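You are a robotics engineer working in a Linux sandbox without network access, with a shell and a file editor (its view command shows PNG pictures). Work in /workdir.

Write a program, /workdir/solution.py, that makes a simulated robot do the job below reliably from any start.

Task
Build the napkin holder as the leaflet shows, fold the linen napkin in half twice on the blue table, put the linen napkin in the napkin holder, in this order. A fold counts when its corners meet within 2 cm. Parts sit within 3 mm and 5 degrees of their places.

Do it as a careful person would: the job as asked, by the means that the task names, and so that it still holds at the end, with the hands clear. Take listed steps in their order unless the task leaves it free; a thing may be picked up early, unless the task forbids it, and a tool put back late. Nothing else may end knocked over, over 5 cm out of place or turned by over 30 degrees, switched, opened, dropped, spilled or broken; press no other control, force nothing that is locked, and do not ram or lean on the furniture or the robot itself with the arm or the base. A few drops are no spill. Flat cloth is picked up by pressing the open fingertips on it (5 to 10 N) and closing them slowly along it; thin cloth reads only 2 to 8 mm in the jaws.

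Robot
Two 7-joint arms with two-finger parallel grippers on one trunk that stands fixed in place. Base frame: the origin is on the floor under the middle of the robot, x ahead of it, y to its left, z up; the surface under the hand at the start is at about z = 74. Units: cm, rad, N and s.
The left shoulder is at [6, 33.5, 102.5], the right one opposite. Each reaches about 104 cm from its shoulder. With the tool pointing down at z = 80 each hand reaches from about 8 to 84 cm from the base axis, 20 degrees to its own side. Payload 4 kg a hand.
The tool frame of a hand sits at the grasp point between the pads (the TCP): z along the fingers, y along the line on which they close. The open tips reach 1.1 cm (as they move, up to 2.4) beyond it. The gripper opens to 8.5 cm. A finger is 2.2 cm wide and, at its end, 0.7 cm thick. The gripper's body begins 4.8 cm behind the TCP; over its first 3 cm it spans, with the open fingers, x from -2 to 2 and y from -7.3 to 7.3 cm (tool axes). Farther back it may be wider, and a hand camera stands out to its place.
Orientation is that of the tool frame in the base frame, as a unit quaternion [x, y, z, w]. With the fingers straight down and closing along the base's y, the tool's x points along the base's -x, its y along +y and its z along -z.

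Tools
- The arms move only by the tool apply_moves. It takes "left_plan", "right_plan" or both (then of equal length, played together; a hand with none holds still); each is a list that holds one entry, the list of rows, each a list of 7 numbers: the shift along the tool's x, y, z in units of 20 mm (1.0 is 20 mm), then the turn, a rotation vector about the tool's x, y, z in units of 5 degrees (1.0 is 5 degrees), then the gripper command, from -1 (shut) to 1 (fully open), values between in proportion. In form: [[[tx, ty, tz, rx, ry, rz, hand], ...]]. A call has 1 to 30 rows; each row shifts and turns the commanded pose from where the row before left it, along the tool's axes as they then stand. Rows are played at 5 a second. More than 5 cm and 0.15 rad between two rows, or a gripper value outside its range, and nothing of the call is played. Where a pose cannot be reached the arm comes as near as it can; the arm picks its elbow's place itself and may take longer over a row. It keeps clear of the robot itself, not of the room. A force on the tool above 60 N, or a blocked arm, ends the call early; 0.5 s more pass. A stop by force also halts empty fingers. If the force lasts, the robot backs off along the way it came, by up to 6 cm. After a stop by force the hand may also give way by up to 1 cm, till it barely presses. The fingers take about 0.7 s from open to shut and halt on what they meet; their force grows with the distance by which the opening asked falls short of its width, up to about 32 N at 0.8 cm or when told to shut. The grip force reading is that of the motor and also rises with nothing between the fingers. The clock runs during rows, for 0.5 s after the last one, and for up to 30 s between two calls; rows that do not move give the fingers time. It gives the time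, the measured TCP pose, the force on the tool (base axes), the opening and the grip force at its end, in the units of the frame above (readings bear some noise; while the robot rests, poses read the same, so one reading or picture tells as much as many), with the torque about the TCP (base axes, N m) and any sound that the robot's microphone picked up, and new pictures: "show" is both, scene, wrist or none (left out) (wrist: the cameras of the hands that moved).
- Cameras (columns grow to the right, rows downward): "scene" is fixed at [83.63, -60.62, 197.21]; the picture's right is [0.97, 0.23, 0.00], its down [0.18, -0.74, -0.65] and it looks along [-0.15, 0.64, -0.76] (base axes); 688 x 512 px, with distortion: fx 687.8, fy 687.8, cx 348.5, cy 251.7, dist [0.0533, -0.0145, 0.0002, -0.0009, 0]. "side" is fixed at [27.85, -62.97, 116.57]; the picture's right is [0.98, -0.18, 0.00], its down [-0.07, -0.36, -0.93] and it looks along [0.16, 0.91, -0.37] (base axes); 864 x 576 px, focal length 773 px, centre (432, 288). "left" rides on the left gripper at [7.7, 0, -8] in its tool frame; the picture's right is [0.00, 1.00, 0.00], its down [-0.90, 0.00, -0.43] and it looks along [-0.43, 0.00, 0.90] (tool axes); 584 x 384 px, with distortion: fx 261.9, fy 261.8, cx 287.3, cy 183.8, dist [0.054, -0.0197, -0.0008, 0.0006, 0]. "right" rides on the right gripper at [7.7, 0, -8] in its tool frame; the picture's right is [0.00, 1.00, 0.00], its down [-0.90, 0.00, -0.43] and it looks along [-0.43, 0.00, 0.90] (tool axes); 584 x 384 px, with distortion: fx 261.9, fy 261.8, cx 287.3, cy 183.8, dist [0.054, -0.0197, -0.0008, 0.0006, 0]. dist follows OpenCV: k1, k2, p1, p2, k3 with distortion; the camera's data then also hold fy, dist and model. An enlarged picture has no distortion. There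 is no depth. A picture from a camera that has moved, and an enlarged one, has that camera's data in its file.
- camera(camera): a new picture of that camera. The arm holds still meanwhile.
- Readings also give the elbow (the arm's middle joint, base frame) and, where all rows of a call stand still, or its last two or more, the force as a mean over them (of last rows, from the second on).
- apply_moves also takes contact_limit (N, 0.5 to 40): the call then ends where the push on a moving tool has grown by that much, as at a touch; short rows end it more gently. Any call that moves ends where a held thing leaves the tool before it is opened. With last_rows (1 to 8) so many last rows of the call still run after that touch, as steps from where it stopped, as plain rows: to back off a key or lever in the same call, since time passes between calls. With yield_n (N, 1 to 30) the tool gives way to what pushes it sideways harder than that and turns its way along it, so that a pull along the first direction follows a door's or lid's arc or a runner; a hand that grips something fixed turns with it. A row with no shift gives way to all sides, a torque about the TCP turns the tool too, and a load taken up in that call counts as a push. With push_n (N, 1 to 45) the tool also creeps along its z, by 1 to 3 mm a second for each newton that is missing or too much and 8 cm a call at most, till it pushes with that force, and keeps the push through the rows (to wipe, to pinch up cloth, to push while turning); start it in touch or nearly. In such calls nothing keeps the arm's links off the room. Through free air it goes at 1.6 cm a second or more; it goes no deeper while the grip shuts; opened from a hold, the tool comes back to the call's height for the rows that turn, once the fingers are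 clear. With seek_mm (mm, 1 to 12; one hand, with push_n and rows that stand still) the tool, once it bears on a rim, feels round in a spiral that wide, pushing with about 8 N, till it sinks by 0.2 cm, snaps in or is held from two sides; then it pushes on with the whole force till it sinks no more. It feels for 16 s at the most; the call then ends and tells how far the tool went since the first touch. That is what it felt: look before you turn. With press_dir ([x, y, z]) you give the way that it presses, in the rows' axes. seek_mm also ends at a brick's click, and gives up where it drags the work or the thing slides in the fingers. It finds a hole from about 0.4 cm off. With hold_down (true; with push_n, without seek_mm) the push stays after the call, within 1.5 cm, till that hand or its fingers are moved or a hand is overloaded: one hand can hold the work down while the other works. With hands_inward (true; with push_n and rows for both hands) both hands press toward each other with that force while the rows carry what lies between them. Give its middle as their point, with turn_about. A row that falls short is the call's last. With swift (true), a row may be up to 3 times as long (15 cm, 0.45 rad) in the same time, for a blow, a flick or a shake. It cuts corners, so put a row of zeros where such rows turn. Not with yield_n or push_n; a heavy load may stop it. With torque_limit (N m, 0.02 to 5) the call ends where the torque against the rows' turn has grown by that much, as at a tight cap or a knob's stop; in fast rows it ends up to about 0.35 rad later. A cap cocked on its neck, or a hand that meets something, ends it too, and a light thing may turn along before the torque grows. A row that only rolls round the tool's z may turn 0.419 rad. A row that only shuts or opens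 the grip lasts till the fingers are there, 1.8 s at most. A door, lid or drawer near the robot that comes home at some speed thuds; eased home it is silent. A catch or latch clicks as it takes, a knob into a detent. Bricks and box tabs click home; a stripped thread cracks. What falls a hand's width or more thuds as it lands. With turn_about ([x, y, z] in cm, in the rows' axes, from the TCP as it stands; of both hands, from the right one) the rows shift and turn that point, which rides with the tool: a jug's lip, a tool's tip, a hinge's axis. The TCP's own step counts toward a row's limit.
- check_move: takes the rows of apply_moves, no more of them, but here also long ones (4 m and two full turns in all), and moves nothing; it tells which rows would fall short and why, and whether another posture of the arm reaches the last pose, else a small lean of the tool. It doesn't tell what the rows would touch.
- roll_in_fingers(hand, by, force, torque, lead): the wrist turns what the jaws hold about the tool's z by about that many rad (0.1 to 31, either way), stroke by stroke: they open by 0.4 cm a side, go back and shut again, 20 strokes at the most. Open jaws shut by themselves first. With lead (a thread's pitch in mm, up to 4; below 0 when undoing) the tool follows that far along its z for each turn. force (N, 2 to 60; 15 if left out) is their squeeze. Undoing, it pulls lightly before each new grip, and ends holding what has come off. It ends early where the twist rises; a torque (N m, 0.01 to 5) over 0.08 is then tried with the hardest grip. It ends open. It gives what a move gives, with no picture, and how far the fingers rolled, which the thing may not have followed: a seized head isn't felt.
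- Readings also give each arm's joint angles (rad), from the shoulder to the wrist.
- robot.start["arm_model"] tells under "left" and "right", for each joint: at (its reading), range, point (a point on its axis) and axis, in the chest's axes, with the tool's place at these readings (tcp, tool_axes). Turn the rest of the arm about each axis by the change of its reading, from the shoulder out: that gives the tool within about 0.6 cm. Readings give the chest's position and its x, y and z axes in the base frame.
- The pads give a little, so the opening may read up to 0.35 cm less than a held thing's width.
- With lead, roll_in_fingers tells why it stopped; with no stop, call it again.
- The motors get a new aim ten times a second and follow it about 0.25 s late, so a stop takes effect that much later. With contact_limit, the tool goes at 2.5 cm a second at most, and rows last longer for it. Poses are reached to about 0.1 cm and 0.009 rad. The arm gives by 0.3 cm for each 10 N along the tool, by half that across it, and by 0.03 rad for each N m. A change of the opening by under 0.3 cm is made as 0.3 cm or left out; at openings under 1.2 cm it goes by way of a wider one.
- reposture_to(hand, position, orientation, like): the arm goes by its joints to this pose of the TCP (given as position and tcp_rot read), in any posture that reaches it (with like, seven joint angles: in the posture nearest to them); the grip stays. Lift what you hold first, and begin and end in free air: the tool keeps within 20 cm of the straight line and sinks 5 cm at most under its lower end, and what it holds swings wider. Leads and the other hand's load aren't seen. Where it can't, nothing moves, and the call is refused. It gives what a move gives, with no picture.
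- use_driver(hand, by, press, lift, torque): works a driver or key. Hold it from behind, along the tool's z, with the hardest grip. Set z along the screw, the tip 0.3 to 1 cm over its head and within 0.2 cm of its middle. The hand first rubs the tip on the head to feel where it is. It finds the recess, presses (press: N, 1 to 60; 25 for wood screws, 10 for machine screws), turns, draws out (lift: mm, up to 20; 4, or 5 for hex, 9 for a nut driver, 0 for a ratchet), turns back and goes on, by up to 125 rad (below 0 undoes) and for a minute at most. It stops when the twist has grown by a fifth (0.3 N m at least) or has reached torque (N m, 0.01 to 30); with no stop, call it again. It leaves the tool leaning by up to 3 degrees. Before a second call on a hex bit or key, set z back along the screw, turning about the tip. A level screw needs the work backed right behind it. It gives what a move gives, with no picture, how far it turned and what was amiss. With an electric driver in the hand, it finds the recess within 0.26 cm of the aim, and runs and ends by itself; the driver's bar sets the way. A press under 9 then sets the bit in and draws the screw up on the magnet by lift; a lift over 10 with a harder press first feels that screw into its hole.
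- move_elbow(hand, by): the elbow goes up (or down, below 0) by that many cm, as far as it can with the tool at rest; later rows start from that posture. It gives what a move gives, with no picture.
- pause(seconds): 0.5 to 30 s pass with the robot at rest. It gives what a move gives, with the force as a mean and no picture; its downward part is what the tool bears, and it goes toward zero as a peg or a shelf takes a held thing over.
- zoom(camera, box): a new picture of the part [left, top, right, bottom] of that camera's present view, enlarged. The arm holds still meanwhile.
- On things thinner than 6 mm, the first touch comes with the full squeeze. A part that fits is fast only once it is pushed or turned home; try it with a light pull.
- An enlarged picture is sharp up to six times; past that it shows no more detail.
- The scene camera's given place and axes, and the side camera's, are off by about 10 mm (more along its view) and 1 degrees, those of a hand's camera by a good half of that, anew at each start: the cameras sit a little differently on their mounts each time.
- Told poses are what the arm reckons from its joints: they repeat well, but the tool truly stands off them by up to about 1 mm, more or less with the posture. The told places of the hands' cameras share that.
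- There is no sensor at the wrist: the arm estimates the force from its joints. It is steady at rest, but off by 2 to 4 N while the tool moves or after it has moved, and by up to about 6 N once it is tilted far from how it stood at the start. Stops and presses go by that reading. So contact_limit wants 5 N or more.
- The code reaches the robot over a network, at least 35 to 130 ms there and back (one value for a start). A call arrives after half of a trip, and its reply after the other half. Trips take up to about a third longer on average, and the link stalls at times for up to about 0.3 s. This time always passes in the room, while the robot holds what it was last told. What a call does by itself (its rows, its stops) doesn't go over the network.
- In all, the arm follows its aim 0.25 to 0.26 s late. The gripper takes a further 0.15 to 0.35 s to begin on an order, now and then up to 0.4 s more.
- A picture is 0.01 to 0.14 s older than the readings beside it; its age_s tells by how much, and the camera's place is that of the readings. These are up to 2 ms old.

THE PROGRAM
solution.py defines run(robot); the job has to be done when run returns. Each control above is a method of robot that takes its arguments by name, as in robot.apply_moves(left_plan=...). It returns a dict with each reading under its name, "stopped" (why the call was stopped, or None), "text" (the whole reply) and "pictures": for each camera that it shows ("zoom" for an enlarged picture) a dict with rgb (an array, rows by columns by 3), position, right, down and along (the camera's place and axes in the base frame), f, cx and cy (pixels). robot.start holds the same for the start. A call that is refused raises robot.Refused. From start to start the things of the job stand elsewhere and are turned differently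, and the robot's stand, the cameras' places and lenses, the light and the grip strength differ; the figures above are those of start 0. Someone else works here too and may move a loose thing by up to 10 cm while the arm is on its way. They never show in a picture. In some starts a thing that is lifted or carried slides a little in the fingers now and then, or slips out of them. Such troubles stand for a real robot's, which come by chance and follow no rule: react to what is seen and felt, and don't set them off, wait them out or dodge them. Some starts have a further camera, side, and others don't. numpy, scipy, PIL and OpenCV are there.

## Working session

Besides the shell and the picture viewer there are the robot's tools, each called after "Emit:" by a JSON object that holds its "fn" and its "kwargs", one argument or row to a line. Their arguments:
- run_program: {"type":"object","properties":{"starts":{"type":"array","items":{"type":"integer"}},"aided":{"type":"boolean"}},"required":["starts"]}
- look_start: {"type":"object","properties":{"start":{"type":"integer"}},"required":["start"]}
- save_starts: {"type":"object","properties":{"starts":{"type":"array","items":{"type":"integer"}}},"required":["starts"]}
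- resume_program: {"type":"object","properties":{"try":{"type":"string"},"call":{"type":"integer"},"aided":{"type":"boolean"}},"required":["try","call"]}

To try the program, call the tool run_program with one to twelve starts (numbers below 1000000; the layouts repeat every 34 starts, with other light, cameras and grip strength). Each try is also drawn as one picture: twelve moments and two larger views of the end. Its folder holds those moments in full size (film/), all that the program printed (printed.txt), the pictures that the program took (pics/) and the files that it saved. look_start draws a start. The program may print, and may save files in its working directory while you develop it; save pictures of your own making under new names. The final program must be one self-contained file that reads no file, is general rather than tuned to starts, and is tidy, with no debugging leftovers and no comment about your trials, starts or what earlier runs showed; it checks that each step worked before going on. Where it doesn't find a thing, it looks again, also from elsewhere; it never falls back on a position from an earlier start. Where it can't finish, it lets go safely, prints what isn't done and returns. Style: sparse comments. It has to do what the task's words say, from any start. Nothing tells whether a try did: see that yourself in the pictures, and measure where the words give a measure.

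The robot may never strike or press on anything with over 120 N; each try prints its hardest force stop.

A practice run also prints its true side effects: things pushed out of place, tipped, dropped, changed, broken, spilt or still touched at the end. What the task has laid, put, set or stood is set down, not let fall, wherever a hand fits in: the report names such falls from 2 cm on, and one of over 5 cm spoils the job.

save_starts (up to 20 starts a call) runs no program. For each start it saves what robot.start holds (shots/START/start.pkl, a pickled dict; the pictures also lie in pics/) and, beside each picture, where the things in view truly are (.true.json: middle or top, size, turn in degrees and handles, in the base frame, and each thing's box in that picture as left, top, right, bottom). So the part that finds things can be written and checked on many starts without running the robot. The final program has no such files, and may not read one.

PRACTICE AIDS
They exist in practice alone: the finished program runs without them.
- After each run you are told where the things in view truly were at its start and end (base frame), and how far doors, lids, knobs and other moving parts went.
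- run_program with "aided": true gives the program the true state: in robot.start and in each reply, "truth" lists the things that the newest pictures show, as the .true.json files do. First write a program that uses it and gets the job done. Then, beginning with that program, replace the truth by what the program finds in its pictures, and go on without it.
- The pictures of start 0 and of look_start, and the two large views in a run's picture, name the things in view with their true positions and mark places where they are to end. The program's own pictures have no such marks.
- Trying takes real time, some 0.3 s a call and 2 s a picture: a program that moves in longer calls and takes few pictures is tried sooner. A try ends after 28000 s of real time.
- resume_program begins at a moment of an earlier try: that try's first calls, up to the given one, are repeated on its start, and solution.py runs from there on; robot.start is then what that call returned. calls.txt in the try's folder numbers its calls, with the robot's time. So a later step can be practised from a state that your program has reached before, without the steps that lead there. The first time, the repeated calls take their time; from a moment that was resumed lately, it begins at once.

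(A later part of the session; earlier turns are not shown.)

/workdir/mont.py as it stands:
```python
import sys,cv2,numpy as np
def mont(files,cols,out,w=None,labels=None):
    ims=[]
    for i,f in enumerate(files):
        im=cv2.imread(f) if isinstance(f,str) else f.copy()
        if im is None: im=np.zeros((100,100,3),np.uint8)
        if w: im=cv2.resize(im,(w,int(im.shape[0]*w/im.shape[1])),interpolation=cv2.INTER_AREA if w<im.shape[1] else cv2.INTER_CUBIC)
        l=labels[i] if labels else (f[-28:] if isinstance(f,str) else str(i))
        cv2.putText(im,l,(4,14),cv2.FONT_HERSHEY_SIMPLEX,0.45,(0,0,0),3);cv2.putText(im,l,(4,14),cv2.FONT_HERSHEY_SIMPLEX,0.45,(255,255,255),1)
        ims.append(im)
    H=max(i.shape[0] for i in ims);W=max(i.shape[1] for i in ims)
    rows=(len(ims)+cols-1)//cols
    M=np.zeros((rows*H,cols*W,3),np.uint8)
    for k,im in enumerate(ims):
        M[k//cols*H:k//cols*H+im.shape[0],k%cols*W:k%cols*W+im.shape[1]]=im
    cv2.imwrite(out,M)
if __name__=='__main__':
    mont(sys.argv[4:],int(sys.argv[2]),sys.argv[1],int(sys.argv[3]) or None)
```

```bash
cd /workdir; sed -n 262,362p src/fold.py; cat src/dbg.py
```

```text
        if 15 < dist(right, left) < 44 and left[1] - right[1] > 12:
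            poses = self.end_pinches(outline, ends)
            dbg('ends', self, right, left, outline.seen[ends], [(round(self.clearance(pose, 3.4), 1), round(-pose[1][2, 2], 2)) for pose in poses.values()])
            if apart(*poses.values()) > 1 and all(self.clearance(pose, 3.4) > 0.3 and -pose[1][2, 2] > 0.6 for pose in poses.values()):
                return ends
        return None

    def end_pinches(self, outline, ends):
        u, poses = unit(np.diff(outline.points[ends], axis=0)[0]), {}
        for arm, k in zip((self.right, self.left), ends):
            inward = unit(unit(outline.along(k, 3) - outline.points[k]) + unit(outline.along(k, -3) - outline.points[k]) + outline.inward(k))
            spot = outline.points[k] + inward * 1.8 - perp(u) * (self.inset() - 1.2)
            corner, diagonal, missing = outline.dog_ear(k)
            if missing > DOG_EAR:
                # A pinch on a creased corner would crease it more.
                spot = corner + u * np.sign(u @ diagonal) * 5 - perp(u) * self.inset()
            poses[arm] = pinch_pose(arm, at(spot, TABLE), QUARTER + np.clip(angle_of(u) - QUARTER, -0.5, 0.5) - math.pi, 3.4)
        return poses

    def smooth(self, outline):
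        """Strokes dog-ears at the near corners open with the shut fingertips and presses them flat; tells whether there were any."""
        left, found = self.left, False
        for corner, inward, missing in map(outline.dog_ear, outline.near_corners()):
            poses = [tip_pose(left, at(corner + inward * d, TABLE + h), angle_of(inward) - QUARTER, -inward * 0.5)
                     for d, h in ((7, 10), (7, 2), (5.5, 0.45), (1.2, 0.45))]
            if missing > DOG_EAR and corner[0] > self.near and min(map(self.clearance, poses)) > 0.8:
                dbg('smooth', self, corner, missing)
                left.width, found = 0, True
                left.via([raised(left, 86)] + poses[:2])
                left.via(poses[2:], step=0.8)
                left.push(8, rows=8)
                left.go(left.p + UP * 4, step=1.5)
        return found

    def draw_again(self, outline, ends):
        self.pinch(self.end_pinches(outline, ends), 3.4)
        self.test_grip(self.hands)
        start, angle = self.take_up_line()
        self.carry([self.hold(start + X * 2, angle, 12)] + self.across(self.track, ((10, 34),)))
        if max(outline.dog_ear(k)[2] for k in ends) <= DOG_EAR:
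            self.tauten()
        self.draw(self.track)
        self.let_go(self.hands)

    def middles(self, outline, ends):
        """Where to pinch the side hems, if all lies flat but for the far hem, which a draw leaves turned over."""
        corners, hems = [], []
        for k, sense in zip(ends, (1, -1)):
            corner, inward, missing = outline.dog_ear(k)
            start = (k + sense * 12 * (missing > DOG_EAR)) % len(outline.points)
            dbg('hem', self, round(missing, 2), round(outline.straight(start, sense, 0.7)[0], 1))
            if missing > 1.55 or outline.straight(start, sense, 0.7)[0] < 24:
                return None
            corners.append(corner + inward * 0.35 if missing > DOG_EAR else outline.points[k])
            hems.append(outline.along(start, sense * np.arange(0, 22, Outline.STEP)))

        def halfway(shift):
            return [hem[np.argmin(np.abs(np.linalg.norm(hem - corner, axis=1) - SIDE / 2 + 0.1 - shift * side))]
                    for hem, corner, side in zip(hems, corners, (1, -1))]
        right, left = halfway(0)
        skew, widths = dist(corners[0], left) - dist(corners[1], right), np.array([dist(right, left), dist(*corners)])
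        dbg('middles', self, 0, round(skew, 2), widths, round(outline.area / SIDE ** 2, 3), right, left)
        if abs(skew) < 1.6 and np.abs(widths - SIDE + 0.2).max() < 0.8 and abs(angle_of(left - right) - QUARTER) < 0.25:
            # A slanted crease makes up for the shear in the cloth.
            return halfway(np.clip(0.35 * skew - 0.15, -0.45, 0.25))
        return None

    def release(self, ahead, steps):
        """Opens the fingers while they move on, so that the tuft falls forward."""
        self.rig.play({a: [(*within(a, a.p + at(ahead * d, 0), a.R), w) for d, w in steps] for a in self.hands})
        self.rig.move({a: [within(a, a.p + at(ahead * 0.8, z), a.R) for z in (3, 12)] for a in self.hands}, step=2)

    def fold_once(self, right, left):
        u = unit(left - right)
        yaw = angle_of(u) - math.pi
        self.pinch({self.right: pinch_pose(self.right, at(right + u * 1.0, TABLE), yaw, 3.8, 0.15),
                    self.left: pinch_pose(self.left, at(left - u * 1.1, TABLE), yaw, 3.8)}, 3.8)
        self.test_grip(self.hands)
        start, angle = self.take_up_line(-0.1)
        depth = min(self.room.leaflet_gap(at((self.near, self.lane + dy), TABLE)) for dy in (0, 18)) / 0.81
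        end = np.array([self.near + 2 + np.clip((depth - SIDE) / 2, 1, 2.5), self.lane + 4])
        # Close to the trunk the right arm cannot go far to the left without meeting the other.
        run, splay = min(27, 44 + end[0] / 2 - end[1]), (-0.2, 0.3)
        self.carry([self.hold(start, angle, 8), self.hold(start, angle, 20)])
        # The table's edge combs the far hem open.
        self.carry(self.across(self.track, ((-7, 20), (-7, 10), (2, 8), (18, 8)), 0.3))
        dbg('combed', self)
        self.carry(self.across(self.track, ((19, 22),)) + [self.hold(end + [5, 10], 0.8, 23, 0.1), self.hold(end + Y * run, 0, 22, 0.3, splay)], 2.8)
        dbg('hung', self)
        # A shallow touchdown keeps the hems from turning under.
        self.carry([self.hold(end + Y * d, 0, h, 0.3, splay) for d, h in ((run, 21), (run - 0.5, 17.4), (13, 13.6), (7, 7), (0, 1.6))], 2)
        self.release(-Y, ((0, 0.5), (0, 1.0), (0.2, 1.4), (0.5, 1.8), (0.8, 2), (1, 2)))
        self.where = end + (self.span / 2, 7)

    def slide(self, spot, yaw, shift, twist):
        """Shifts and twists the folded napkin under the open left fingertips, which press on this spot."""
        left = self.left
        p, R = pinch_pose(left, at(spot + X * min(shift, 0), TABLE), yaw - math.pi, 8.5)
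        p[0] -= min(shift, 0)
        left.width = 8.5
        left.via([raised(left, 86), (at(p, 86), R), (p + UP * 3.5, R)])

import pickle, traceback, time
ORDER = []
T0 = time.time()
NAP = False
LOG = open('log.txt', 'w')
VIEWS = []
np.set_printoptions(precision=2, suppress=True, linewidth=200)
def log(*a):
    print(*a, file=LOG, flush=True)
def truth(rig, name):
    return [t for t in rig.last.get('truth', []) if t['name'] == name and 'centre' in t]
def nap(rig):
    t = truth(rig, 'linen napkin')
    return t[0] if t else None
def st(rig, tag, arms='L'):
    o = f"[{rig.last['t']:.0f}s c{rig.calls} v{len(VIEWS)-1}] {tag}"
    for a in (rig.left, rig.right):
        if a.name[0].upper() in arms:
            o += f" {a.name[0].upper()} p={a.p} F={a.force} w={a.opening} gf={a.read('grip_force')}"
    n = nap(rig)
    if n and NAP: o += f" nap={n['own_corners']} open={n['lies_open']} top={n['top_z']}"
    log(o)
Rig.calls = 0
_call = Rig.call
def call(self, name, **kw):
    r = _call(self, name, **kw); self.calls += 1
    if 'short' in r['text'] or 'reach' in r['text']: log('   TEXT', ' | '.join(l for l in r['text'].split('\n') if 'short' in l or 'reach' in l)[:300], self.left.q, self.right.q, self.left.p, self.right.p, [x.name+':'+str(x.lineno) for x in traceback.extract_stack()[-6:-2]])
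    if r.get('stopped') and ('force on the tool changed' not in r['stopped'] or 'contact_limit' not in kw): log('   STOP', r['stopped'][:200])
    if 'seek_mm' in kw: log('   SEEK', r['text'][:260].replace('\n', ' '))
    return r
Rig.call = call
_look = Arm.look
def look(self):
    v = _look(self); pic = dict(self.rig.last['pictures'][self.name]); pic['rgb'] = None
    VIEWS.append(dict(arm=self.name, pic=pic, opening=self.opening, p=self.p, R=self.R, fix=self.fix, cast=self.cast, truth=self.rig.last.get('truth'), call=self.rig.calls))
    cv2.imwrite(f'v{len(VIEWS)-1:03d}.png', v.rgb[..., ::-1])
    pickle.dump(VIEWS, open('views.pkl', 'wb'))
    return v
Arm.look = look
def err(rig, box):
    name, per = {21.2: ('side slat', 180), 2.0: ('corner post', 90), 27.8: ('napkin holder', 90)}[box.size[0]]
    T = truth(rig, name)
    if not T: return f'at {box.centre}'
    t = min(T, key=lambda t: dist(t['centre'], box.centre))
    return f"err {box.centre - t['centre']} {wrap(math.degrees(box.yaw) - t['yaw'], per):.0f} tilt {t['tilt']}/{math.degrees(math.acos(min(1,abs(box.axes[2,2])))):.1f}"
def dbg(tag, self, *a):
    if tag == 'strays':
        for t, b, sh, sc, r in a[0][:3]: log(f'   stray {t:.2f} {sh:.2f} {sc:.2f}', b.centre, b.axes[2])
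        return
    rig = self.rig
    if tag == 'cal': st(rig, f'cal {a[0]:.2f} {a[1][:, :3].ravel()} {err(rig, self.base)}', '')
    elif tag == 'parts':
        st(rig, 'parts ' + ' '.join(f'{b.size[0]}{b.centre}' for b in self.loose), '')
        T = {tuple(t['centre']): t for w in VIEWS[-9:] for t in w['truth'] or [] if t['name'] in ('side slat', 'corner post') and 'centre' in t}
        for t in T.values():
            if all(dist(t['centre'], b.centre) > 0.5 for b in self.loose + self.seated()): log('   TRUE', t['name'], t['centre'], t['yaw'], t['tilt'])
        VIEWS[-1]['state'] = dict(base=self.base.__dict__, known=[b.__dict__ for b in self.loose + self.seated()], filled=list(self.filled)); pickle.dump(VIEWS, open('views.pkl', 'wb'))
    elif tag in ('base', 'part'): st(rig, f'{tag} {a[1]:.2f} {err(rig, a[0])}', '')
    elif tag == 'grasp':
        h = self.held_box(); VIEWS[-1]['held'] = (self.held.size, self.held.centre, self.held.axes)
        st(rig, f'{tag} {a[1]:.2f} {err(rig, a[0])} moved {a[0].centre - h.centre} {np.degrees(rotvec(h.axes.T @ a[0].axes))}', '')
    elif tag == 'hover': st(rig, f'hover {self.held_box().centre - a[0].centre} lean {np.linalg.norm(split(self.arm.R)[1]):.2f}')
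    elif tag == 'seek': st(rig, f'seek {self.held_box().centre - a[0].centre}')
    elif tag == 'press': st(rig, f'press {a[1]:.2f}')
    elif tag == 'lifted': st(rig, tag)
    elif tag == 'seen':
        o = a[0]; M, n, l, w = o.frame(X); VIEWS[-1]['outline'] = o.points; pickle.dump(VIEWS, open('views.pkl', 'wb'))
        st(rig, f'seen area {o.area / SIDE ** 2:.3f} M {M} a {angle_of(n):.2f} size {l:.2f} {w:.2f} notch {o.notches()} hidden {np.sum(~o.seen)} {K(rig)}', '')
    elif tag == 'pinched': st(rig, 'pinched ' + ' '.join(f'{arm.name[0]} {tip_of(arm)} lean {np.linalg.norm(split(R)[1]):.2f} F {arm.force[2]} w {arm.opening}' for arm, (p, R) in a[0].items()), '')
    elif tag in ('hung', 'in', 'end', 'got', 'combed'):
        if rig.last.get('truth') is not None: rig.left.look(); rig.right.look() if tag not in ('hung', 'combed') else 0
        st(rig, f'{tag} w {rig.left.opening} {rig.right.opening} {K(rig)}' + (f' tip {tip_of(rig.right)}' if tag == 'got' else ''), '')
    elif tag == 'took':
        if rig.last.get('truth') is not None: rig.left.look()
        n = nap(rig); k = np.array(n['own_corners'])[ORDER] if n and ORDER else None
        st(rig, f"took w {rig.left.opening} {rig.right.opening} tips {tip_of(rig.left)} {tip_of(rig.right)} K {str(k.tolist()).replace(' ','') if k is not None else ''} top {n and n['top_z']}", '')
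    elif tag == 'flat':
        n = nap(rig)
        if n:
            k = np.array(n['own_corners'])[:, :2]; ORDER[:] = [int(np.argmax(k @ w)) for w in ((-1, -1), (1, -1), (1, 1), (-1, 1))]
    elif tag == 'mishap': ORDER[:] = []; st(rig, f'mishap {a[0]} w {rig.left.opening} {rig.right.opening}', '')
    elif tag == 'stowed':
        o = a[0]; st(rig, 'stowed ' + (f"area {o.area / SIDE ** 2:.3f} size {o.frame(X)[2]:.2f} {o.frame(X)[3]:.2f} off {o.frame(X)[0] - self.base.centre[:2]} out {np.abs((o.points - self.base.centre[:2]) @ self.base.axes[:2, :2]).max():.1f}" if o else 'none') + f' {K(rig)}', '')
    elif tag == 'lowest': st(rig, f'lowest {a[0]} {a[1]:.2f} {K(rig)}', '')
    else: st(rig, tag + ' ' + ' '.join(map(str, a)), '')
def K(rig):
    n = nap(rig)
    if not n: return ''
    k = np.array(n['own_corners']); d = sorted(dist(k[i], k[j]) for i in range(4) for j in range(i))
    if ORDER:
        k = k[ORDER]
        if d[-1] > 20: return f"F1 near {(k[0] - k[1]).round(1)} far {(k[3] - k[2]).round(1)} z {k[:, 2]}"
        c = (k - k.mean(0)).round(1)
        return f"F2 max {d[-1]:.1f} x {c[:, 0]} y {c[:, 1]} z {k[:, 2]} top {n['top_z']}"
    return f"K {str(k.tolist()).replace(' ','')} pairs {d[0]:.1f} {d[1]:.1f} max {d[-1]:.1f} top {n['top_z']}"
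_legs = Arm.legs
def legs(self, goals, level=False):
    out = _legs(self, goals, level)
    if self.opening < 1.1 and self.opening > 0.05 and max(abs(l.change) for l in out) > 3.3: log('   LONG ROLL', self.name, [round(l.change, 1) for l in out], [x.name+':'+str(x.lineno) for x in traceback.extract_stack()[-6:-2]])
    return out
Arm.legs = legs
```

```bash
cd /workdir; cat sc.py t36.py t35.py crops.py t37.py; python3 t36.py 074; ls runs | tail -15
```

```text
import sys,re,glob
run=sys.argv[1]
for s in sys.argv[2:]:
    print('==',s)
    for l in open(f'runs/{run}_start{s}/log.txt'):
        if not re.search(r"corner \[|took|bumped|not even|be taken|stowed|F2|60 N|in the holder",l) or 'TRUE' in l: continue
        l=re.sub(r'array\(|\)|np.float64\(','',l.strip()); l=re.sub(r' +',' ',l).replace('[ ','[').replace(' ]',']'); l=re.sub(r'tips.*K ','K ',l); l=re.sub(r' c\d+ ',' ',l); l=re.sub(r'area \S+ M ','',l); l=re.sub(r' hidden \d+','',l)
        if 'took' in l and ('99.' in l or '100.' in l or ' 3.' in l.split('K')[0]): continue
        print(l[:190])
import sys,re,glob
for d in sorted(sum((glob.glob(f'runs/{r}_*') for r in sys.argv[1:]),[])):
    try: L=[l for l in open(d+'/log.txt') if '] ' in l and 'TEXT' not in l]
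    except: continue
    o=[]
    for l in L:
        if ' seen ' in l: a=re.search(r'area (\S+)',l)[1][:4]; m=''
        elif ' middles ' in l: w=l.split('middles')[1].split(); m=f'(s{w[1]},{w[0][:2]})'
        elif ' round ' in l: o.append(a+m+('d' if l.strip().endswith('1') else 'S'))
        elif ' combed ' in l: o.append(a+m+'F')
        elif ' mishap ' in l: o.append('!')
    print(d[5:],*o)
import sys,re,glob,numpy as np,pickle,cv2
exec(''.join(open(f'src/{n}.py').read() for n in 'base vision parts stray build cloth fold'.split()))
np.set_printoptions(precision=2,suppress=True,linewidth=200,sign=' ')
rows=[]
for d in sorted(sum((glob.glob(f'runs/{r}_*') for r in sys.argv[1:]),[])):
    try: L=[l for l in open(d+'/log.txt') if '] ' in l and 'TEXT' not in l]
    except: continue
    V=None
    for i,l in enumerate(L):
        if 'combed' in l and 'F1' in l:
            pre=[k for k in L[:i] if ' seen ' in k][-1]; post=[k for k in L[i:] if ' seen ' in k]
            if not post or 'F1' not in post[0] or ' K [' not in pre: continue
            post=post[0]
            V=V or pickle.load(open(d+'/views.pkl','rb'))
            K=np.array(eval(re.search(r'K (\S+)',pre)[1])); K=K[[int(np.argmax(K[:,:2]@w)) for w in ((-1,-1),(1,-1),(1,1),(-1,1))]]
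            g=lambda l,w:np.array(re.search(w+r' \[(.*?)\]',l)[1].split(),float)
            v=int(re.search(r' v(\d+)\]',pre)[1]); P=V[v]['outline']
            m=[k for k in L[:i] if ' middles ' in k][-1]
            b=[np.array(x.split(),float) for x in re.findall(r'\[([^\[\]]*)\]',m)[1:]]
            skew=float(m.split('middles')[1].split()[1])
            rows.append(dict(d=d,v=v,K=K,P=P,skew=skew,widths=b[0],right=b[1],left=b[2],cn=g(l,'near'),cf=g(l,'far'),ne=g(post,'near'),fa=g(post,'far'),v1=int(re.search(r' v(\d+)\]',post)[1]),P1=V[int(re.search(r' v(\d+)\]',post)[1])]['outline'],size=np.array(re.search(r'size (\S+ \S+)',post)[1].split(),float)))
pickle.dump(rows,open('f1b.pkl','wb'))
for r in sorted(rows,key=lambda r:-(r['ne'][0]+r['fa'][0])):
    K=r['K']; 
    tsk=dist(K[0,:2],r['left'])-dist(K[3,:2],r['right'])
    print(r['d'][5:],f"F1x {(r['ne'][0]+r['fa'][0])/2:5.2f} delta {(r['ne'][1]-r['fa'][1])/2:5.2f} y {(r['ne'][1]+r['fa'][1])/2:5.2f} skew {r['skew']:5.2f} true {tsk:5.2f} len {dist(K[0,:2],r['right']):.2f} {dist(K[3,:2],r['left']):.2f} z {K[0,2]:.1f} {K[3,2]:.1f}",r['widths'],r['size'])
import sys,re,cv2,numpy as np
from mont import mont
run=sys.argv[1]; out=sys.argv[2]; ims=[];labs=[]
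def crop(f):
    im=cv2.imread(f); hsv=cv2.cvtColor(im,cv2.COLOR_BGR2HSV)
    m=((hsv[...,0]>17)&(hsv[...,0]<32)&(hsv[...,1]>150)).astype(np.uint8)
    m=cv2.morphologyEx(m,cv2.MORPH_OPEN,np.ones((5,5)))
    n,l,s,c=cv2.connectedComponentsWithStats(m)
    if n<2: return im[:240,:240]
    k=1+np.argmax(s[1:,4]); x,y=c[k]; r=int(max(s[k,2],s[k,3])*0.62)
    im=cv2.copyMakeBorder(im,300,300,300,300,cv2.BORDER_CONSTANT); x=int(x)+300;y=int(y)+300
    return im[y-r:y+r,x-r:x+r]
for s in sys.argv[3:]:
    L=[l for l in open(f'runs/{run}_start{s}/log.txt') if re.search(r'seen .*F2|stowed',l)]
    for l in L[-4:]:
        v=int(re.search(r' v(\d+)\]',l)[1]); ims.append(crop(f'runs/{run}_start{s}/v{v:03d}.png')); labs.append(f"{s} v{v} "+(re.search(r'F2 max \S+',l) or [''])[0]+' '+(re.search(r'top \S+',l) or [''])[0])
mont(ims,4,out,320,labs)
import sys,pickle,cv2,numpy as np
from mont import mont
exec(''.join(open(f'src/{n}.py').read() for n in 'base vision'.split()))
ims=[];labs=[]
for spec in sys.argv[2:]:
    d,v,k=spec.split(':'); v=int(v)
    V=pickle.load(open(f'runs/{d}/views.pkl','rb'))
    best=None
    for w in (v,v-1):
        W=V[w]; pic=dict(W['pic']); pic['rgb']=cv2.imread(f'runs/{d}/v{w:03d}.png')[...,::-1]
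        view=View(pic,W['fix'],W['opening'])
        n=[t for t in W['truth'] if t['name']=='linen napkin']
        if not n: continue
        c=np.array(n[0]['own_corners'][int(k)]); uv=view.project(c)
        sc=min(uv[0],584-uv[0],uv[1],260-uv[1])
        if best is None or sc>best[0]: best=(sc,uv,pic['rgb'][...,::-1],c)
    _,uv,im,c=best
    im=cv2.copyMakeBorder(np.ascontiguousarray(im),100,100,100,100,cv2.BORDER_CONSTANT); x,y=(uv+100).astype(int)
    cr=cv2.resize(im[y-40:y+40,x-40:x+40],None,fx=4,fy=4,interpolation=cv2.INTER_CUBIC); cv2.circle(cr,(162,162),3,(0,0,255),1)
    ims.append(cr); labs.append(f'{d[-3:]} v{v} z{c[2]}')
mont(ims,5,sys.argv[1],320,labs)
074_start143 0.22S 0.79d 0.86S 0.68S 0.43S 0.73S 0.38S 0.87(s-0.59,0)d 0.91(s0.41,0)F
074_start145 0.24S 0.90(s0.1,0)F
074_start148 0.23S 0.90(s0.44,0)F
074_start150 0.24S 0.38S ! 0.34S ! 0.14S ! 0.32S 0.87(s-0.13,0)d 0.89(s0.23,0)F
074_start152 0.27S 0.84d 0.98(s0.17,0)F ! 0.24S 0.76d 0.81d 0.89(s0.76,0)F
074_start163 0.23S ! 0.15S ! 0.20S 0.47S 0.64d 0.67S 0.67d 0.70d 0.87(s-0.04,0)F ! 0.30S 0.36S
074_start165 0.26S 0.88(s-0.44,0)F
074_start167 0.22S ! 0.22S 0.58d 0.89(s0.27,0)d 0.89(s-0.19,0)F ! 0.50S ! 0.49S 0.84d ! 0.80d 0.86d 0.90(s-0.19,0)F
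074_start168 0.23S 0.86d 0.90(s0.4,0)F ! 0.50S 0.91(s0.05,0)F ! 0.24S 0.51d ! 0.52S 0.39S
074_start170 0.24S 0.70d 0.90(s0.17,0)F
074_start178 0.18S 0.81d 0.90(s0.63,0)F ! 0.51S 0.74d 0.91(s0.19,0)F
074_start180 0.20S 0.37S 0.65d 0.87d 0.90(s0.23,0)F
071_start127
072_start144
073_start144
074_start143
074_start145
074_start148
074_start150
074_start152
074_start163
074_start165
074_start167
074_start168
074_start170
074_start178
074_start180
```

```bash
cd /workdir; python3 crops.py 074 v/a.png 143 145 152 165; python3 t35.py 074; for s in 143 152 165; do echo == $s; grep -nE "seen .*F1|combed|hung|middles|hem |smooth" runs/074_start$s/log.txt | tail -8 | cut -c1-230; done
```

```text
074_start165 F1x  1.65 delta -0.80 y  0.80 skew -0.44 true -0.55 len 17.74 17.82 z 74.3 74.1 [ 34.61  34.9 ] [ 36.24  18.51]
074_start167 F1x  1.05 delta  0.30 y  0.00 skew -0.19 true -0.15 len 17.63 17.59 z 74.1 74.1 [ 34.95  34.94] [ 36.8   18.16]
074_start143 F1x  0.75 delta  0.20 y  0.20 skew  0.41 true -0.40 len 17.48 17.88 z 75.3 74.1 [ 35.55  34.72] [ 36.44  18.15]
074_start168 F1x  0.60 delta  0.45 y  0.15 skew  0.40 true  0.17 len 17.85 17.52 z 74.2 74.1 [ 35.18  35.48] [ 36.79  18.45]
074_start167 F1x  0.50 delta  0.25 y  0.55 skew -0.19 true -0.09 len 17.87 17.70 z 74.1 74.2 [ 35.42  34.81] [ 36.42  18.22]
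074_start152 F1x  0.45 delta  0.05 y -0.25 skew  0.17 true -0.10 len 17.53 17.80 z 74.1 74.1 [ 34.96  35.06] [ 36.38  18.5 ]
074_start168 F1x  0.45 delta -0.20 y  0.20 skew  0.05 true -0.13 len 17.50 17.69 z 74.5 74.2 [ 34.97  35.37] [ 36.53  18.4 ]
074_start178 F1x  0.45 delta  0.65 y  0.75 skew  0.63 true  0.44 len 17.85 17.91 z 74.1 74.1 [ 35.14  34.83] [ 36.74  18.39]
074_start148 F1x  0.25 delta  0.05 y  0.25 skew  0.44 true  0.70 len 17.84 17.70 z 74.1 74.1 [ 35.24  34.73] [ 36.51  18.5 ]
074_start145 F1x  0.20 delta -0.15 y  0.25 skew  0.10 true  0.07 len 17.83 17.63 z 74.2 74.1 [ 35.35  34.72] [ 36.44  18.57]
074_start150 F1x  0.20 delta  0.15 y  0.15 skew  0.23 true  0.27 len 17.65 17.62 z 74.1 74.3 [ 34.83  35.27] [ 36.57  18.59]
074_start180 F1x  0.00 delta -0.05 y  0.35 skew  0.23 true  0.12 len 17.67 17.57 z 74.1 74.1 [ 35.16  34.56] [ 36.17  18.62]
074_start178 F1x -0.05 delta  0.00 y  0.20 skew  0.19 true -0.02 len 17.99 17.96 z 74.3 74.5 [ 35.11  35.35] [ 36.   18.3]
074_start170 F1x -0.20 delta -0.30 y  0.20 skew  0.17 true  0.03 len 17.91 17.80 z 74.2 74.1 [ 35.23  35.2 ] [ 36.48  18.46]
074_start152 F1x -1.50 delta  0.30 y  0.50 skew  0.76 true  0.31 len 17.45 17.75 z 74.6 74.1 [ 34.81  35.07] [ 36.09  18.27]
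== 143
124:[915s c468 v91] middles 0 -0.59 [34.82 33.99] 0.877 [59.19 30.32] [55.52 64.95]
130:[954s c483 v93] hem 0.27 32.8
131:[954s c483 v93] hem 0.24 33.2
132:[954s c483 v93] middles 0 0.41 [35.55 34.72] 0.913 [57.07 29.3 ] [57.18 64.85]
134:[973s c491 v94] combed w 0.2 0.2 F1 near [0.1 0.7 1.3] far [ 0.1 -0.1  0.1] z [75.4 74.1 74.1 74.2]
135:[979s c493 v95] hung w 0.2 0.2 F1 near [0.2 2.  1.4] far [0.4 1.1 0.3] z [81.  79.6 80.2 80.5]
136:[996s c498 v96] seen area 0.516 M [54.72 41.22] a 0.00 size 36.44 18.15 notch [1.05 0.56 0.28 0.29] hidden 0 F1 near [1.2 0.4 1.3] far [0.3 0.  0.1] z [75.4 74.1 74.1 74.2]
137:[1010s c505 v97] seen area 0.454 M [51.27 41.22] a 0.00 size 31.95 18.15 notch [0.25 0.57 0.08 0.69] hidden 92 F1 near [0.2 0.2 2.5] far [0.3 0.  0.1] z [75.  72.5 74.1 74.2]
== 152
80:[468s c250 v44] seen area 0.451 M [46.21 33.29] a 0.01 size 32.21 18.27 notch [0.66 0.38 0.64 0.08] hidden 91 F1 near [ 0.3 -0.1  0.6] far [ 0.3 -0.3  0. ] z [73.8 73.2 74.1 74.1]
115:[731s c368 v68] hem 0.23 31.6
116:[731s c368 v68] hem 0.69 32.8
117:[731s c368 v68] middles 0 0.76 [34.81 35.07] 0.893 [49.75 26.75] [50.74 61.55]
119:[751s c376 v69] combed w 0.19 0.19 F1 near [-1.4 -3.   1.2] far [-0.2 -0.1  0.1] z [75.8 74.6 74.2 74.3]
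120:[758s c378 v70] hung w 0.19 0.19 F1 near [-2.9  0.1  0. ] far [-0.1  0.1  0.2] z [80.3 80.3 79.8 80. ]
121:[773s c383 v71] seen area 0.506 M [49.37 33.79] a 0.01 size 36.09 18.27 notch [0.91 0.78 0.4  0.68] hidden 0 F1 near [-3.   0.8  1. ] far [0.  0.2 0.1] z [75.6 74.6 74.2 74.3]
122:[788s c390 v72] seen area 0.444 M [46.2  33.68] a -0.00 size 32.16 17.92 notch [0.42 0.71 0.15 0.33] hidden 89 F1 near [-3.   0.9  0.8] far [-0.1  0.2  0.1] z [75.3 74.5 74.2 74.3]
== 165
70:[374s c209 v38] hem 0.45 26.4
71:[374s c209 v38] hem 0.34 32.4
72:[374s c209 v38] middles 0 -0.44 [34.61 34.9 ] 0.88 [53.5  27.92] [51.21 62.45]
74:[401s c217 v39] combed w 0.2 0.16 F1 near [0.3 0.8 0.4] far [0.  0.6 0.1] z [74.5 74.1 74.1 74.2]
75:[409s c219 v40] hung w 0.2 0.16 F1 near [1.  2.1 0.6] far [1.1 2.  0.2] z [80.1 79.5 79.8 80. ]
76:[423s c224 v41] seen area 0.514 M [49.38 33.45] a 0.00 size 36.24 18.51 notch [0.78 0.77 0.34 0.36] hidden 0 F1 near [1.  0.  0.5] far [2.3 1.6 0.1] z [74.6 74.1 74.  74.1]
77:[437s c231 v42] seen area 0.455 M [46.11 33.46] a -0.01 size 32.24 18.38 notch [0.47 0.76 0.18 0.3 ] hidden 91 F1 near [0.9 0.1 0.8] far [2.2 1.5 0.1] z [74.2 73.4 74.  74.1]
```

View /workdir/v/a.png

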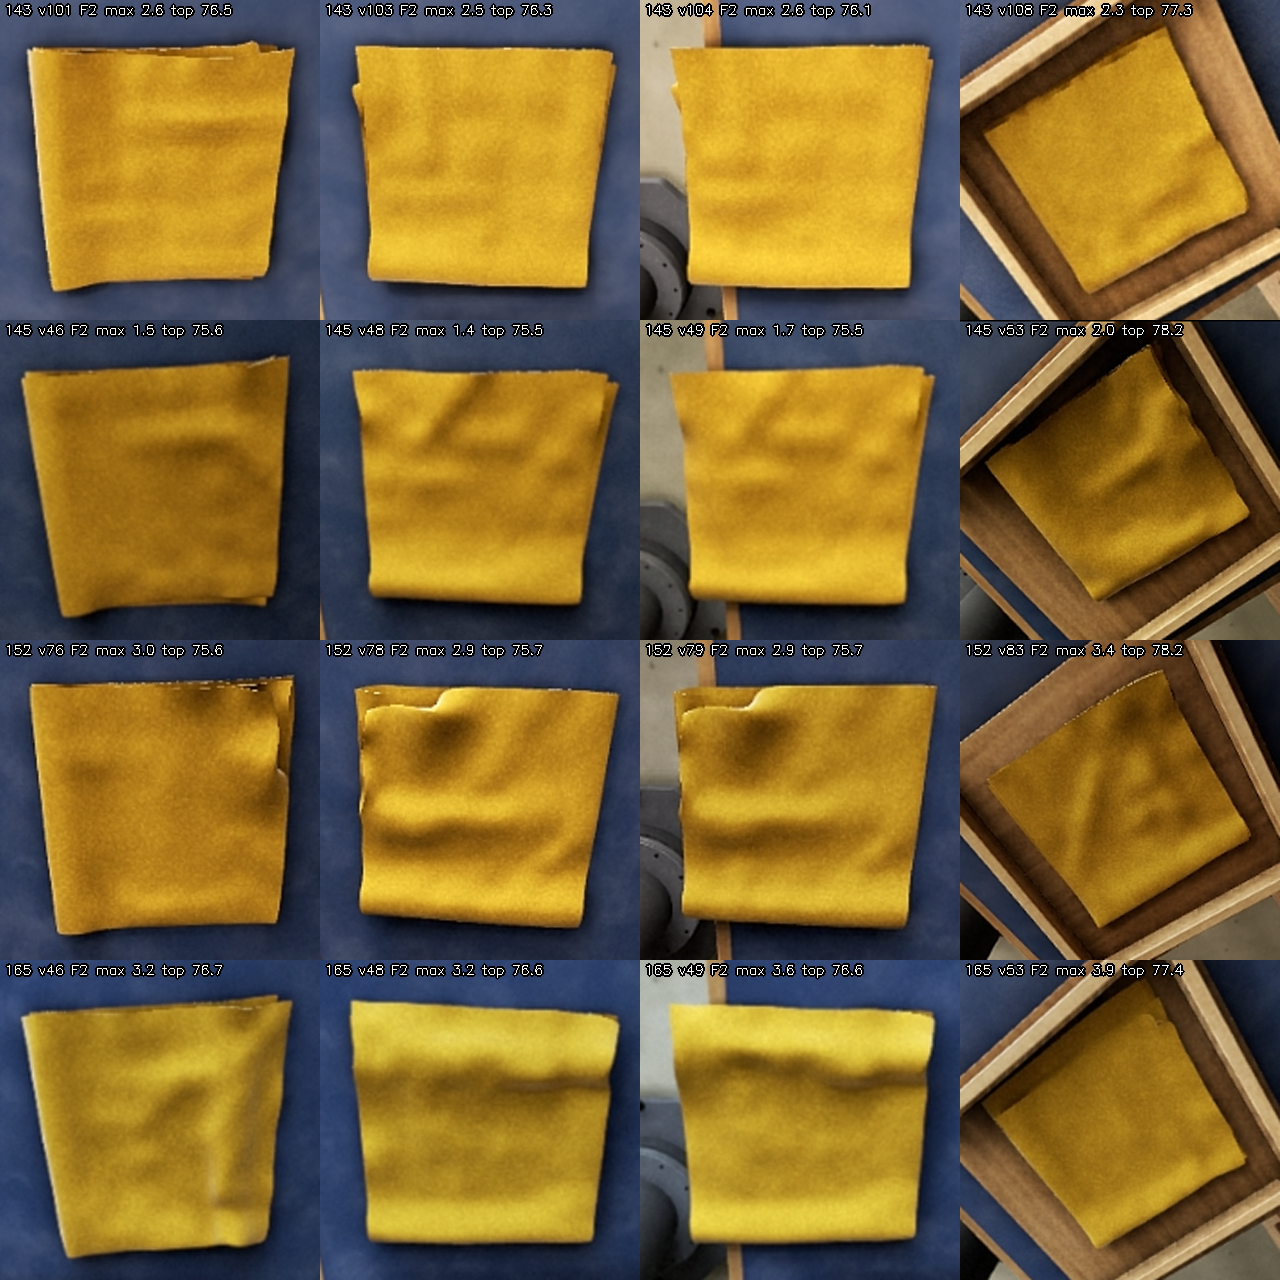

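```bash
cd /workdir; python3 t35.py 071 065 062 061 060 | cut -c1-140; for d in runs/074_*; do grep -h "hung" $d/log.txt | sed "s|^|${d:13} |" | cut -c1-150; done
```

```text
071_start103 F1x  2.15 delta -0.85 y  2.35 skew -0.06 true  0.04 len 17.80 17.77 z 74.1 74.1 [ 35.56  35.4 ] [ 36.51  18.6 ]
071_start120 F1x  1.80 delta -0.35 y  1.05 skew -0.56 true -0.64 len 17.81 17.79 z 74.1 74.1 [ 35.11  34.91] [ 36.87  18.46]
065_start144 F1x  1.75 delta -0.90 y  1.40 skew -0.02 true -0.02 len 17.77 17.92 z 74.2 74.1 [ 34.93  35.15] [ 36.9   18.26]
065_start144 F1x  1.35 delta -0.40 y  1.20 skew -0.23 true  0.01 len 17.98 17.83 z 74.1 74.1 [ 35.59  35.08] [ 36.99  18.19]
062_start113 F1x  1.15 delta  0.30 y  0.40 skew -0.59 true -0.53 len 17.74 17.50 z 74.1 74.4 [ 35.08  34.67] [ 36.8   18.56]
060_start133 F1x  1.00 delta  0.30 y -0.10 skew -0.48 true -0.44 len 17.69 17.68 z 74.1 74.1 [ 35.31  34.73] [ 36.75  18.3 ]
061_start113 F1x  1.00 delta  0.05 y  0.15 skew -1.03 true -1.16 len 17.70 17.83 z 74.1 74.1 [ 34.98  34.78] [ 36.49  18.5 ]
062_start113 F1x  1.00 delta  0.50 y  0.40 skew -0.54 true -0.50 len 18.03 17.58 z 74.1 74.1 [ 35.57  34.92] [ 36.74  18.6 ]
061_start109 F1x  0.95 delta  0.20 y  0.40 skew -0.65 true -0.67 len 17.50 18.13 z 74.1 74.1 [ 35.47  34.79] [ 36.15  18.54]
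062_start141 F1x  0.95 delta  0.15 y  0.35 skew -0.66 true -0.70 len 17.88 17.90 z 74.1 74.1 [ 35.11  34.97] [ 36.47  18.39]
061_start102 F1x  0.95 delta  0.40 y  0.50 skew -0.34 true -0.53 len 17.82 17.86 z 74.2 74.2 [ 35.13  35.18] [ 36.81  18.7 ]
065_start137 F1x  0.90 delta  0.20 y  0.20 skew -0.80 true -0.90 len 17.63 17.81 z 74.1 74.1 [ 35.7   35.23] [ 36.83  18.5 ]
071_start123 F1x  0.90 delta  0.60 y  0.30 skew -0.32 true -0.21 len 17.89 17.68 z 74.1 74.1 [ 35.47  34.82] [ 36.78  18.27]
061_start111 F1x  0.85 delta  0.30 y  0.10 skew -0.54 true -0.54 len 17.67 17.61 z 74.1 74.1 [ 34.98  34.51] [ 36.65  18.41]
065_start109 F1x  0.85 delta  0.05 y  0.15 skew -0.28 true -0.66 len 17.55 17.76 z 74.4 74.1 [ 34.98  35.28] [ 36.43  18.4 ]
065_start113 F1x  0.85 delta -0.15 y  0.05 skew -0.46 true -0.72 len 17.32 17.97 z 74.1 74.1 [ 35.4   35.11] [ 36.65  18.43]
065_start146 F1x  0.70 delta  0.10 y  0.10 skew -0.33 true -0.45 len 17.82 17.73 z 74.1 74.3 [ 35.25  34.89] [ 36.38  18.39]
071_start117 F1x  0.70 delta  0.50 y  0.30 skew -0.16 true -0.05 len 17.89 17.78 z 74.1 74.4 [ 35.71  35.12] [ 36.45  18.15]
071_start108 F1x  0.65 delta  0.25 y  0.05 skew  0.05 true  0.15 len 17.77 17.30 z 74.1 75.2 [ 34.51  34.88] [ 36.51  18.44]
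061_start126 F1x  0.65 delta  0.35 y  0.15 skew -0.03 true  0.02 len 17.83 17.56 z 74.1 75.0 [ 35.44  34.78] [ 36.74  18.58]
060_start112 F1x  0.60 delta  0.15 y  0.05 skew -0.35 true -0.47 len 17.70 17.85 z 74.1 74.1 [ 34.52  35.43] [ 36.53  18.39]
071_start115 F1x  0.55 delta -0.20 y  0.10 skew -0.41 true -1.56 len 17.54 17.88 z 75.5 74.3 [ 35.6   35.54] [ 36.58  18.6 ]
065_start111 F1x  0.45 delta  0.50 y  0.60 skew  0.57 true  0.21 len 17.92 17.76 z 74.2 74.1 [ 35.12  34.97] [ 36.66  18.39]
061_start133 F1x  0.30 delta  0.50 y  0.40 skew  0.46 true  0.44 len 17.80 17.69 z 74.1 74.1 [ 35.05  34.9 ] [ 36.48  18.22]
065_start120 F1x  0.30 delta  0.35 y -0.05 skew  0.36 true  0.36 len 17.83 17.65 z 74.1 74.1 [ 35.42  35.  ] [ 36.57  18.3 ]
062_start153 F1x  0.25 delta  0.10 y  0.00 skew  0.19 true  0.07 len 17.69 17.76 z 74.1 74.1 [ 35.58  34.8 ] [ 36.35  18.45]
060_start118 F1x  0.20 delta  0.25 y  0.05 skew  0.39 true -0.15 len 17.49 17.83 z 74.7 74.1 [ 35.19  35.2 ] [ 36.19  18.56]
071_start124 F1x  0.15 delta  0.20 y  0.60 skew  0.49 true -0.08 len 17.65 17.88 z 75.0 74.2 [ 35.38  35.41] [ 36.44  18.56]
065_start106 F1x  0.15 delta  0.25 y -0.05 skew  0.42 true  0.38 len 17.70 17.85 z 74.1 74.1 [ 34.97  34.82] [ 36.3   18.15]
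061_start104 F1x  0.10 delta  0.10 y  0.30 skew  0.05 true -0.17 len 17.80 17.73 z 74.3 74.2 [ 35.55  35.15] [ 36.46  18.62]
062_start137 F1x  0.10 delta -0.25 y  0.45 skew  0.24 true -0.02 len 17.85 17.88 z 74.3 74.1 [ 35.56  35.11] [ 36.31  18.6 ]
062_start116 F1x  0.05 delta -0.25 y  0.15 skew -0.04 true  0.03 len 17.49 17.72 z 74.1 74.1 [ 35.42  34.73] [ 36.31  18.12]
065_start116 F1x  0.05 delta -0.20 y  0.20 skew -0.12 true -0.34 len 17.89 17.72 z 74.1 74.1 [ 35.41  35.22] [ 36.39  18.38]
071_start123 F1x  0.00 delta -0.55 y -0.05 skew  0.75 true -0.12 len 17.25 17.77 z 75.5 74.1 [ 35.1   35.55] [ 36.25  18.51]
065_start141 F1x -0.05 delta  0.05 y  0.25 skew  0.05 true -0.45 len 17.67 17.68 z 74.7 74.6 [ 34.81  35.23] [ 35.9   18.58]
060_start105 F1x -0.05 delta -0.55 y  0.15 skew  0.43 true -0.24 len 17.12 17.57 z 75.7 74.4 [ 35.49  35.53] [ 36.44  18.45]
060_start125 F1x -0.10 delta -0.20 y  0.10 skew  0.23 true  0.20 len 17.58 17.77 z 74.6 74.1 [ 35.47  34.97] [ 36.46  18.32]
060_start110 F1x -0.10 delta  0.15 y  0.15 skew  0.15 true  0.21 len 17.92 17.69 z 74.4 74.7 [ 35.66  34.68] [ 36.45  18.44]
062_start139 F1x -0.10 delta -0.15 y  0.25 skew  0.18 true  0.16 len 18.37 17.56 z 74.1 74.1 [ 35.17  34.78] [ 36.46  18.5 ]
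061_start106 F1x -0.15 delta  0.10 y  0.30 skew  0.67 true  0.67 len 18.01 17.69 z 74.1 74.2 [ 35.1   35.03] [ 36.25  18.43]
062_start146 F1x -0.15 delta -0.05 y -0.05 skew -0.02 true  0.05 len 17.75 17.55 z 74.1 74.5 [ 34.87  34.85] [ 36.07  18.45]
060_start121 F1x -0.20 delta  0.05 y  0.05 skew  1.03 true  0.65 len 17.53 17.75 z 74.6 74.1 [ 34.99  34.9 ] [ 36.15  18.46]
071_start127 F1x -0.20 delta -0.15 y  0.05 skew -0.00 true  0.24 len 17.78 17.62 z 74.1 74.1 [ 35.09  34.73] [ 36.22  18.45]
061_start120 F1x -0.25 delta -0.15 y  0.25 skew  0.10 true  0.11 len 17.71 17.66 z 74.1 74.2 [ 35.64  35.05] [ 36.11  18.58]
062_start106 F1x -0.25 delta  0.10 y  0.20 skew  0.28 true  0.01 len 18.02 17.62 z 74.1 74.1 [ 34.52  34.93] [ 35.9   18.45]
061_start116 F1x -0.30 delta -0.30 y  0.20 skew  0.61 true  0.20 len 17.58 17.73 z 74.7 74.2 [ 34.96  35.13] [ 36.15  18.28]
061_start113 F1x -0.30 delta -0.10 y  0.30 skew  0.45 true  0.37 len 17.76 17.91 z 74.2 74.1 [ 34.95  35.17] [ 36.39  18.6 ]
060_start110 F1x -0.35 delta -0.10 y  0.00 skew  0.53 true  0.68 len 17.93 17.81 z 74.1 74.1 [ 35.41  34.52] [ 36.23  18.29]
065_start133 F1x -0.35 delta  0.05 y  0.55 skew  1.09 true  0.85 len 17.64 17.85 z 74.5 74.1 [ 35.37  34.68] [ 36.26  18.37]
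071_start122 F1x -0.35 delta  0.20 y  0.80 skew  0.56 true  0.79 len 17.71 17.76 z 74.1 74.1 [ 35.25  35.25] [ 36.58  18.45]
071_start119 F1x -0.40 delta -0.25 y -0.15 skew  1.22 true  1.46 len 17.73 17.79 z 74.4 74.1 [ 35.42  35.  ] [ 36.24  18.23]
065_start129 F1x -0.45 delta  0.05 y  0.65 skew  0.67 true  0.82 len 17.71 17.77 z 74.1 74.1 [ 35.4   34.66] [ 36.45  18.56]
062_start144 F1x -0.50 delta -0.10 y  0.20 skew  0.81 true  0.82 len 17.90 17.96 z 74.1 74.1 [ 35.1   34.58] [ 36.37  17.95]
071_start113 F1x -0.50 delta -0.25 y  0.15 skew  0.88 true  0.96 len 17.80 17.98 z 74.2 74.1 [ 35.51  35.19] [ 36.46  18.2 ]
060_start107 F1x -0.60 delta  0.35 y  0.25 skew  0.85 true  1.07 len 18.42 17.44 z 74.1 75.5 [ 34.98  34.75] [ 36.3   18.68]
061_start133 F1x -0.60 delta  0.20 y -0.10 skew  0.44 true  0.33 len 18.11 17.36 z 74.1 75.6 [ 35.16  34.64] [ 36.11  18.16]
062_start111 F1x -0.60 delta -0.10 y  0.20 skew  0.66 true  0.74 len 17.85 18.02 z 74.1 74.1 [ 35.25  34.77] [ 36.14  18.41]
071_start106 F1x -0.60 delta -0.25 y  0.35 skew  0.13 true  0.23 len 17.75 17.89 z 74.1 74.2 [ 34.86  34.91] [ 36.25  18.28]
060_start116 F1x -0.60 delta -0.20 y  0.20 skew  1.10 true  1.04 len 17.83 17.52 z 74.3 74.4 [ 35.13  34.64] [ 36.54  18.14]
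061_start129 F1x -0.95 delta -0.85 y -0.65 skew  0.47 true  0.39 len 17.77 17.76 z 74.6 74.2 [ 34.78  35.13] [ 36.74  18.44]
062_start133 F1x -1.05 delta -1.05 y  1.35 skew  1.38 true  1.16 len 17.74 17.73 z 74.1 74.1 [ 35.41  34.85] [ 36.34  18.64]
t143 [979s c493 v95] hung w 0.2 0.2 F1 near [0.2 2.  1.4] far [0.4 1.1 0.3] z [81.  79.6 80.2 80.5]
t145 [384s c219 v40] hung w 0.21 0.21 F1 near [0.3 4.3 0.6] far [ 0.   0.6 -0.2] z [80.2 79.6 80.1 79.9]
t148 [392s c227 v41] hung w 0.19 0.19 F1 near [ 0.2  0.5 -0.1] far [ 0.   2.1 -0.1] z [79.8 79.9 80.4 80.3]
t150 [805s c401 v78] hung w 0.2 0.2 F1 near [0.  1.9 0.7] far [0.1 0.3 0.7] z [80.5 79.8 79.7 80.4]
t152 [437s c238 v42] hung w 0.19 0.19 F1 near [0.5 0.5 1.2] far [0.3 0.5 0.7] z [80.8 79.6 80.  80.7]
t152 [758s c378 v70] hung w 0.19 0.19 F1 near [-2.9  0.1  0. ] far [-0.1  0.1  0.2] z [80.3 80.3 79.8 80. ]
t165 [409s c219 v40] hung w 0.2 0.16 F1 near [1.  2.1 0.6] far [1.1 2.  0.2] z [80.1 79.5 79.8 80. ]
t167 [464s c258 v47] hung w 0.2 0.2 F1 near [0.6 2.3 0.4] far [1.3 1.7 0.4] z [80.4 80.  80.2 80.6]
t167 [730s c379 v71] hung w 0.2 0.2 F1 near [0.2 0.7 0.7] far [ 0.5  3.1 -0.2] z [80.3 79.6 80.3 80.1]
t168 [426s c232 v42] hung w 0.19 0.19 F1 near [0.3 2.  0.2] far [0.2 0.2 0.7] z [80.1 79.9 79.8 80.5]
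t168 [581s c302 v57] hung w 0.19 0.19 F1 near [0.  2.  0.5] far [ 0.6  0.7 -0.3] z [79.8 79.3 80.1 79.8]
t170 [417s c222 v41] hung w 0.21 0.21 F1 near [-0.3  4.3  0.3] far [ 0.2  0.1 -0.1] z [80.1 79.8 79.9 79.8]
t178 [531s c277 v58] hung w 0.19 0.19 F1 near [ 0.7  0.6 -1.9] far [0.4 0.  0.6] z [79.4 81.3 79.9 80.5]
t178 [728s c359 v75] hung w 0.19 0.19 F1 near [0.1 2.7 0.4] far [-0.3  1.   0.1] z [80.1 79.7 79.7 79.8]
t180 [516s c278 v52] hung w 0.19 0.19 F1 near [-0.1  0.9  0.4] far [-0.5 -0.2  0.2] z [80.1 79.7 80.  80.2]
```

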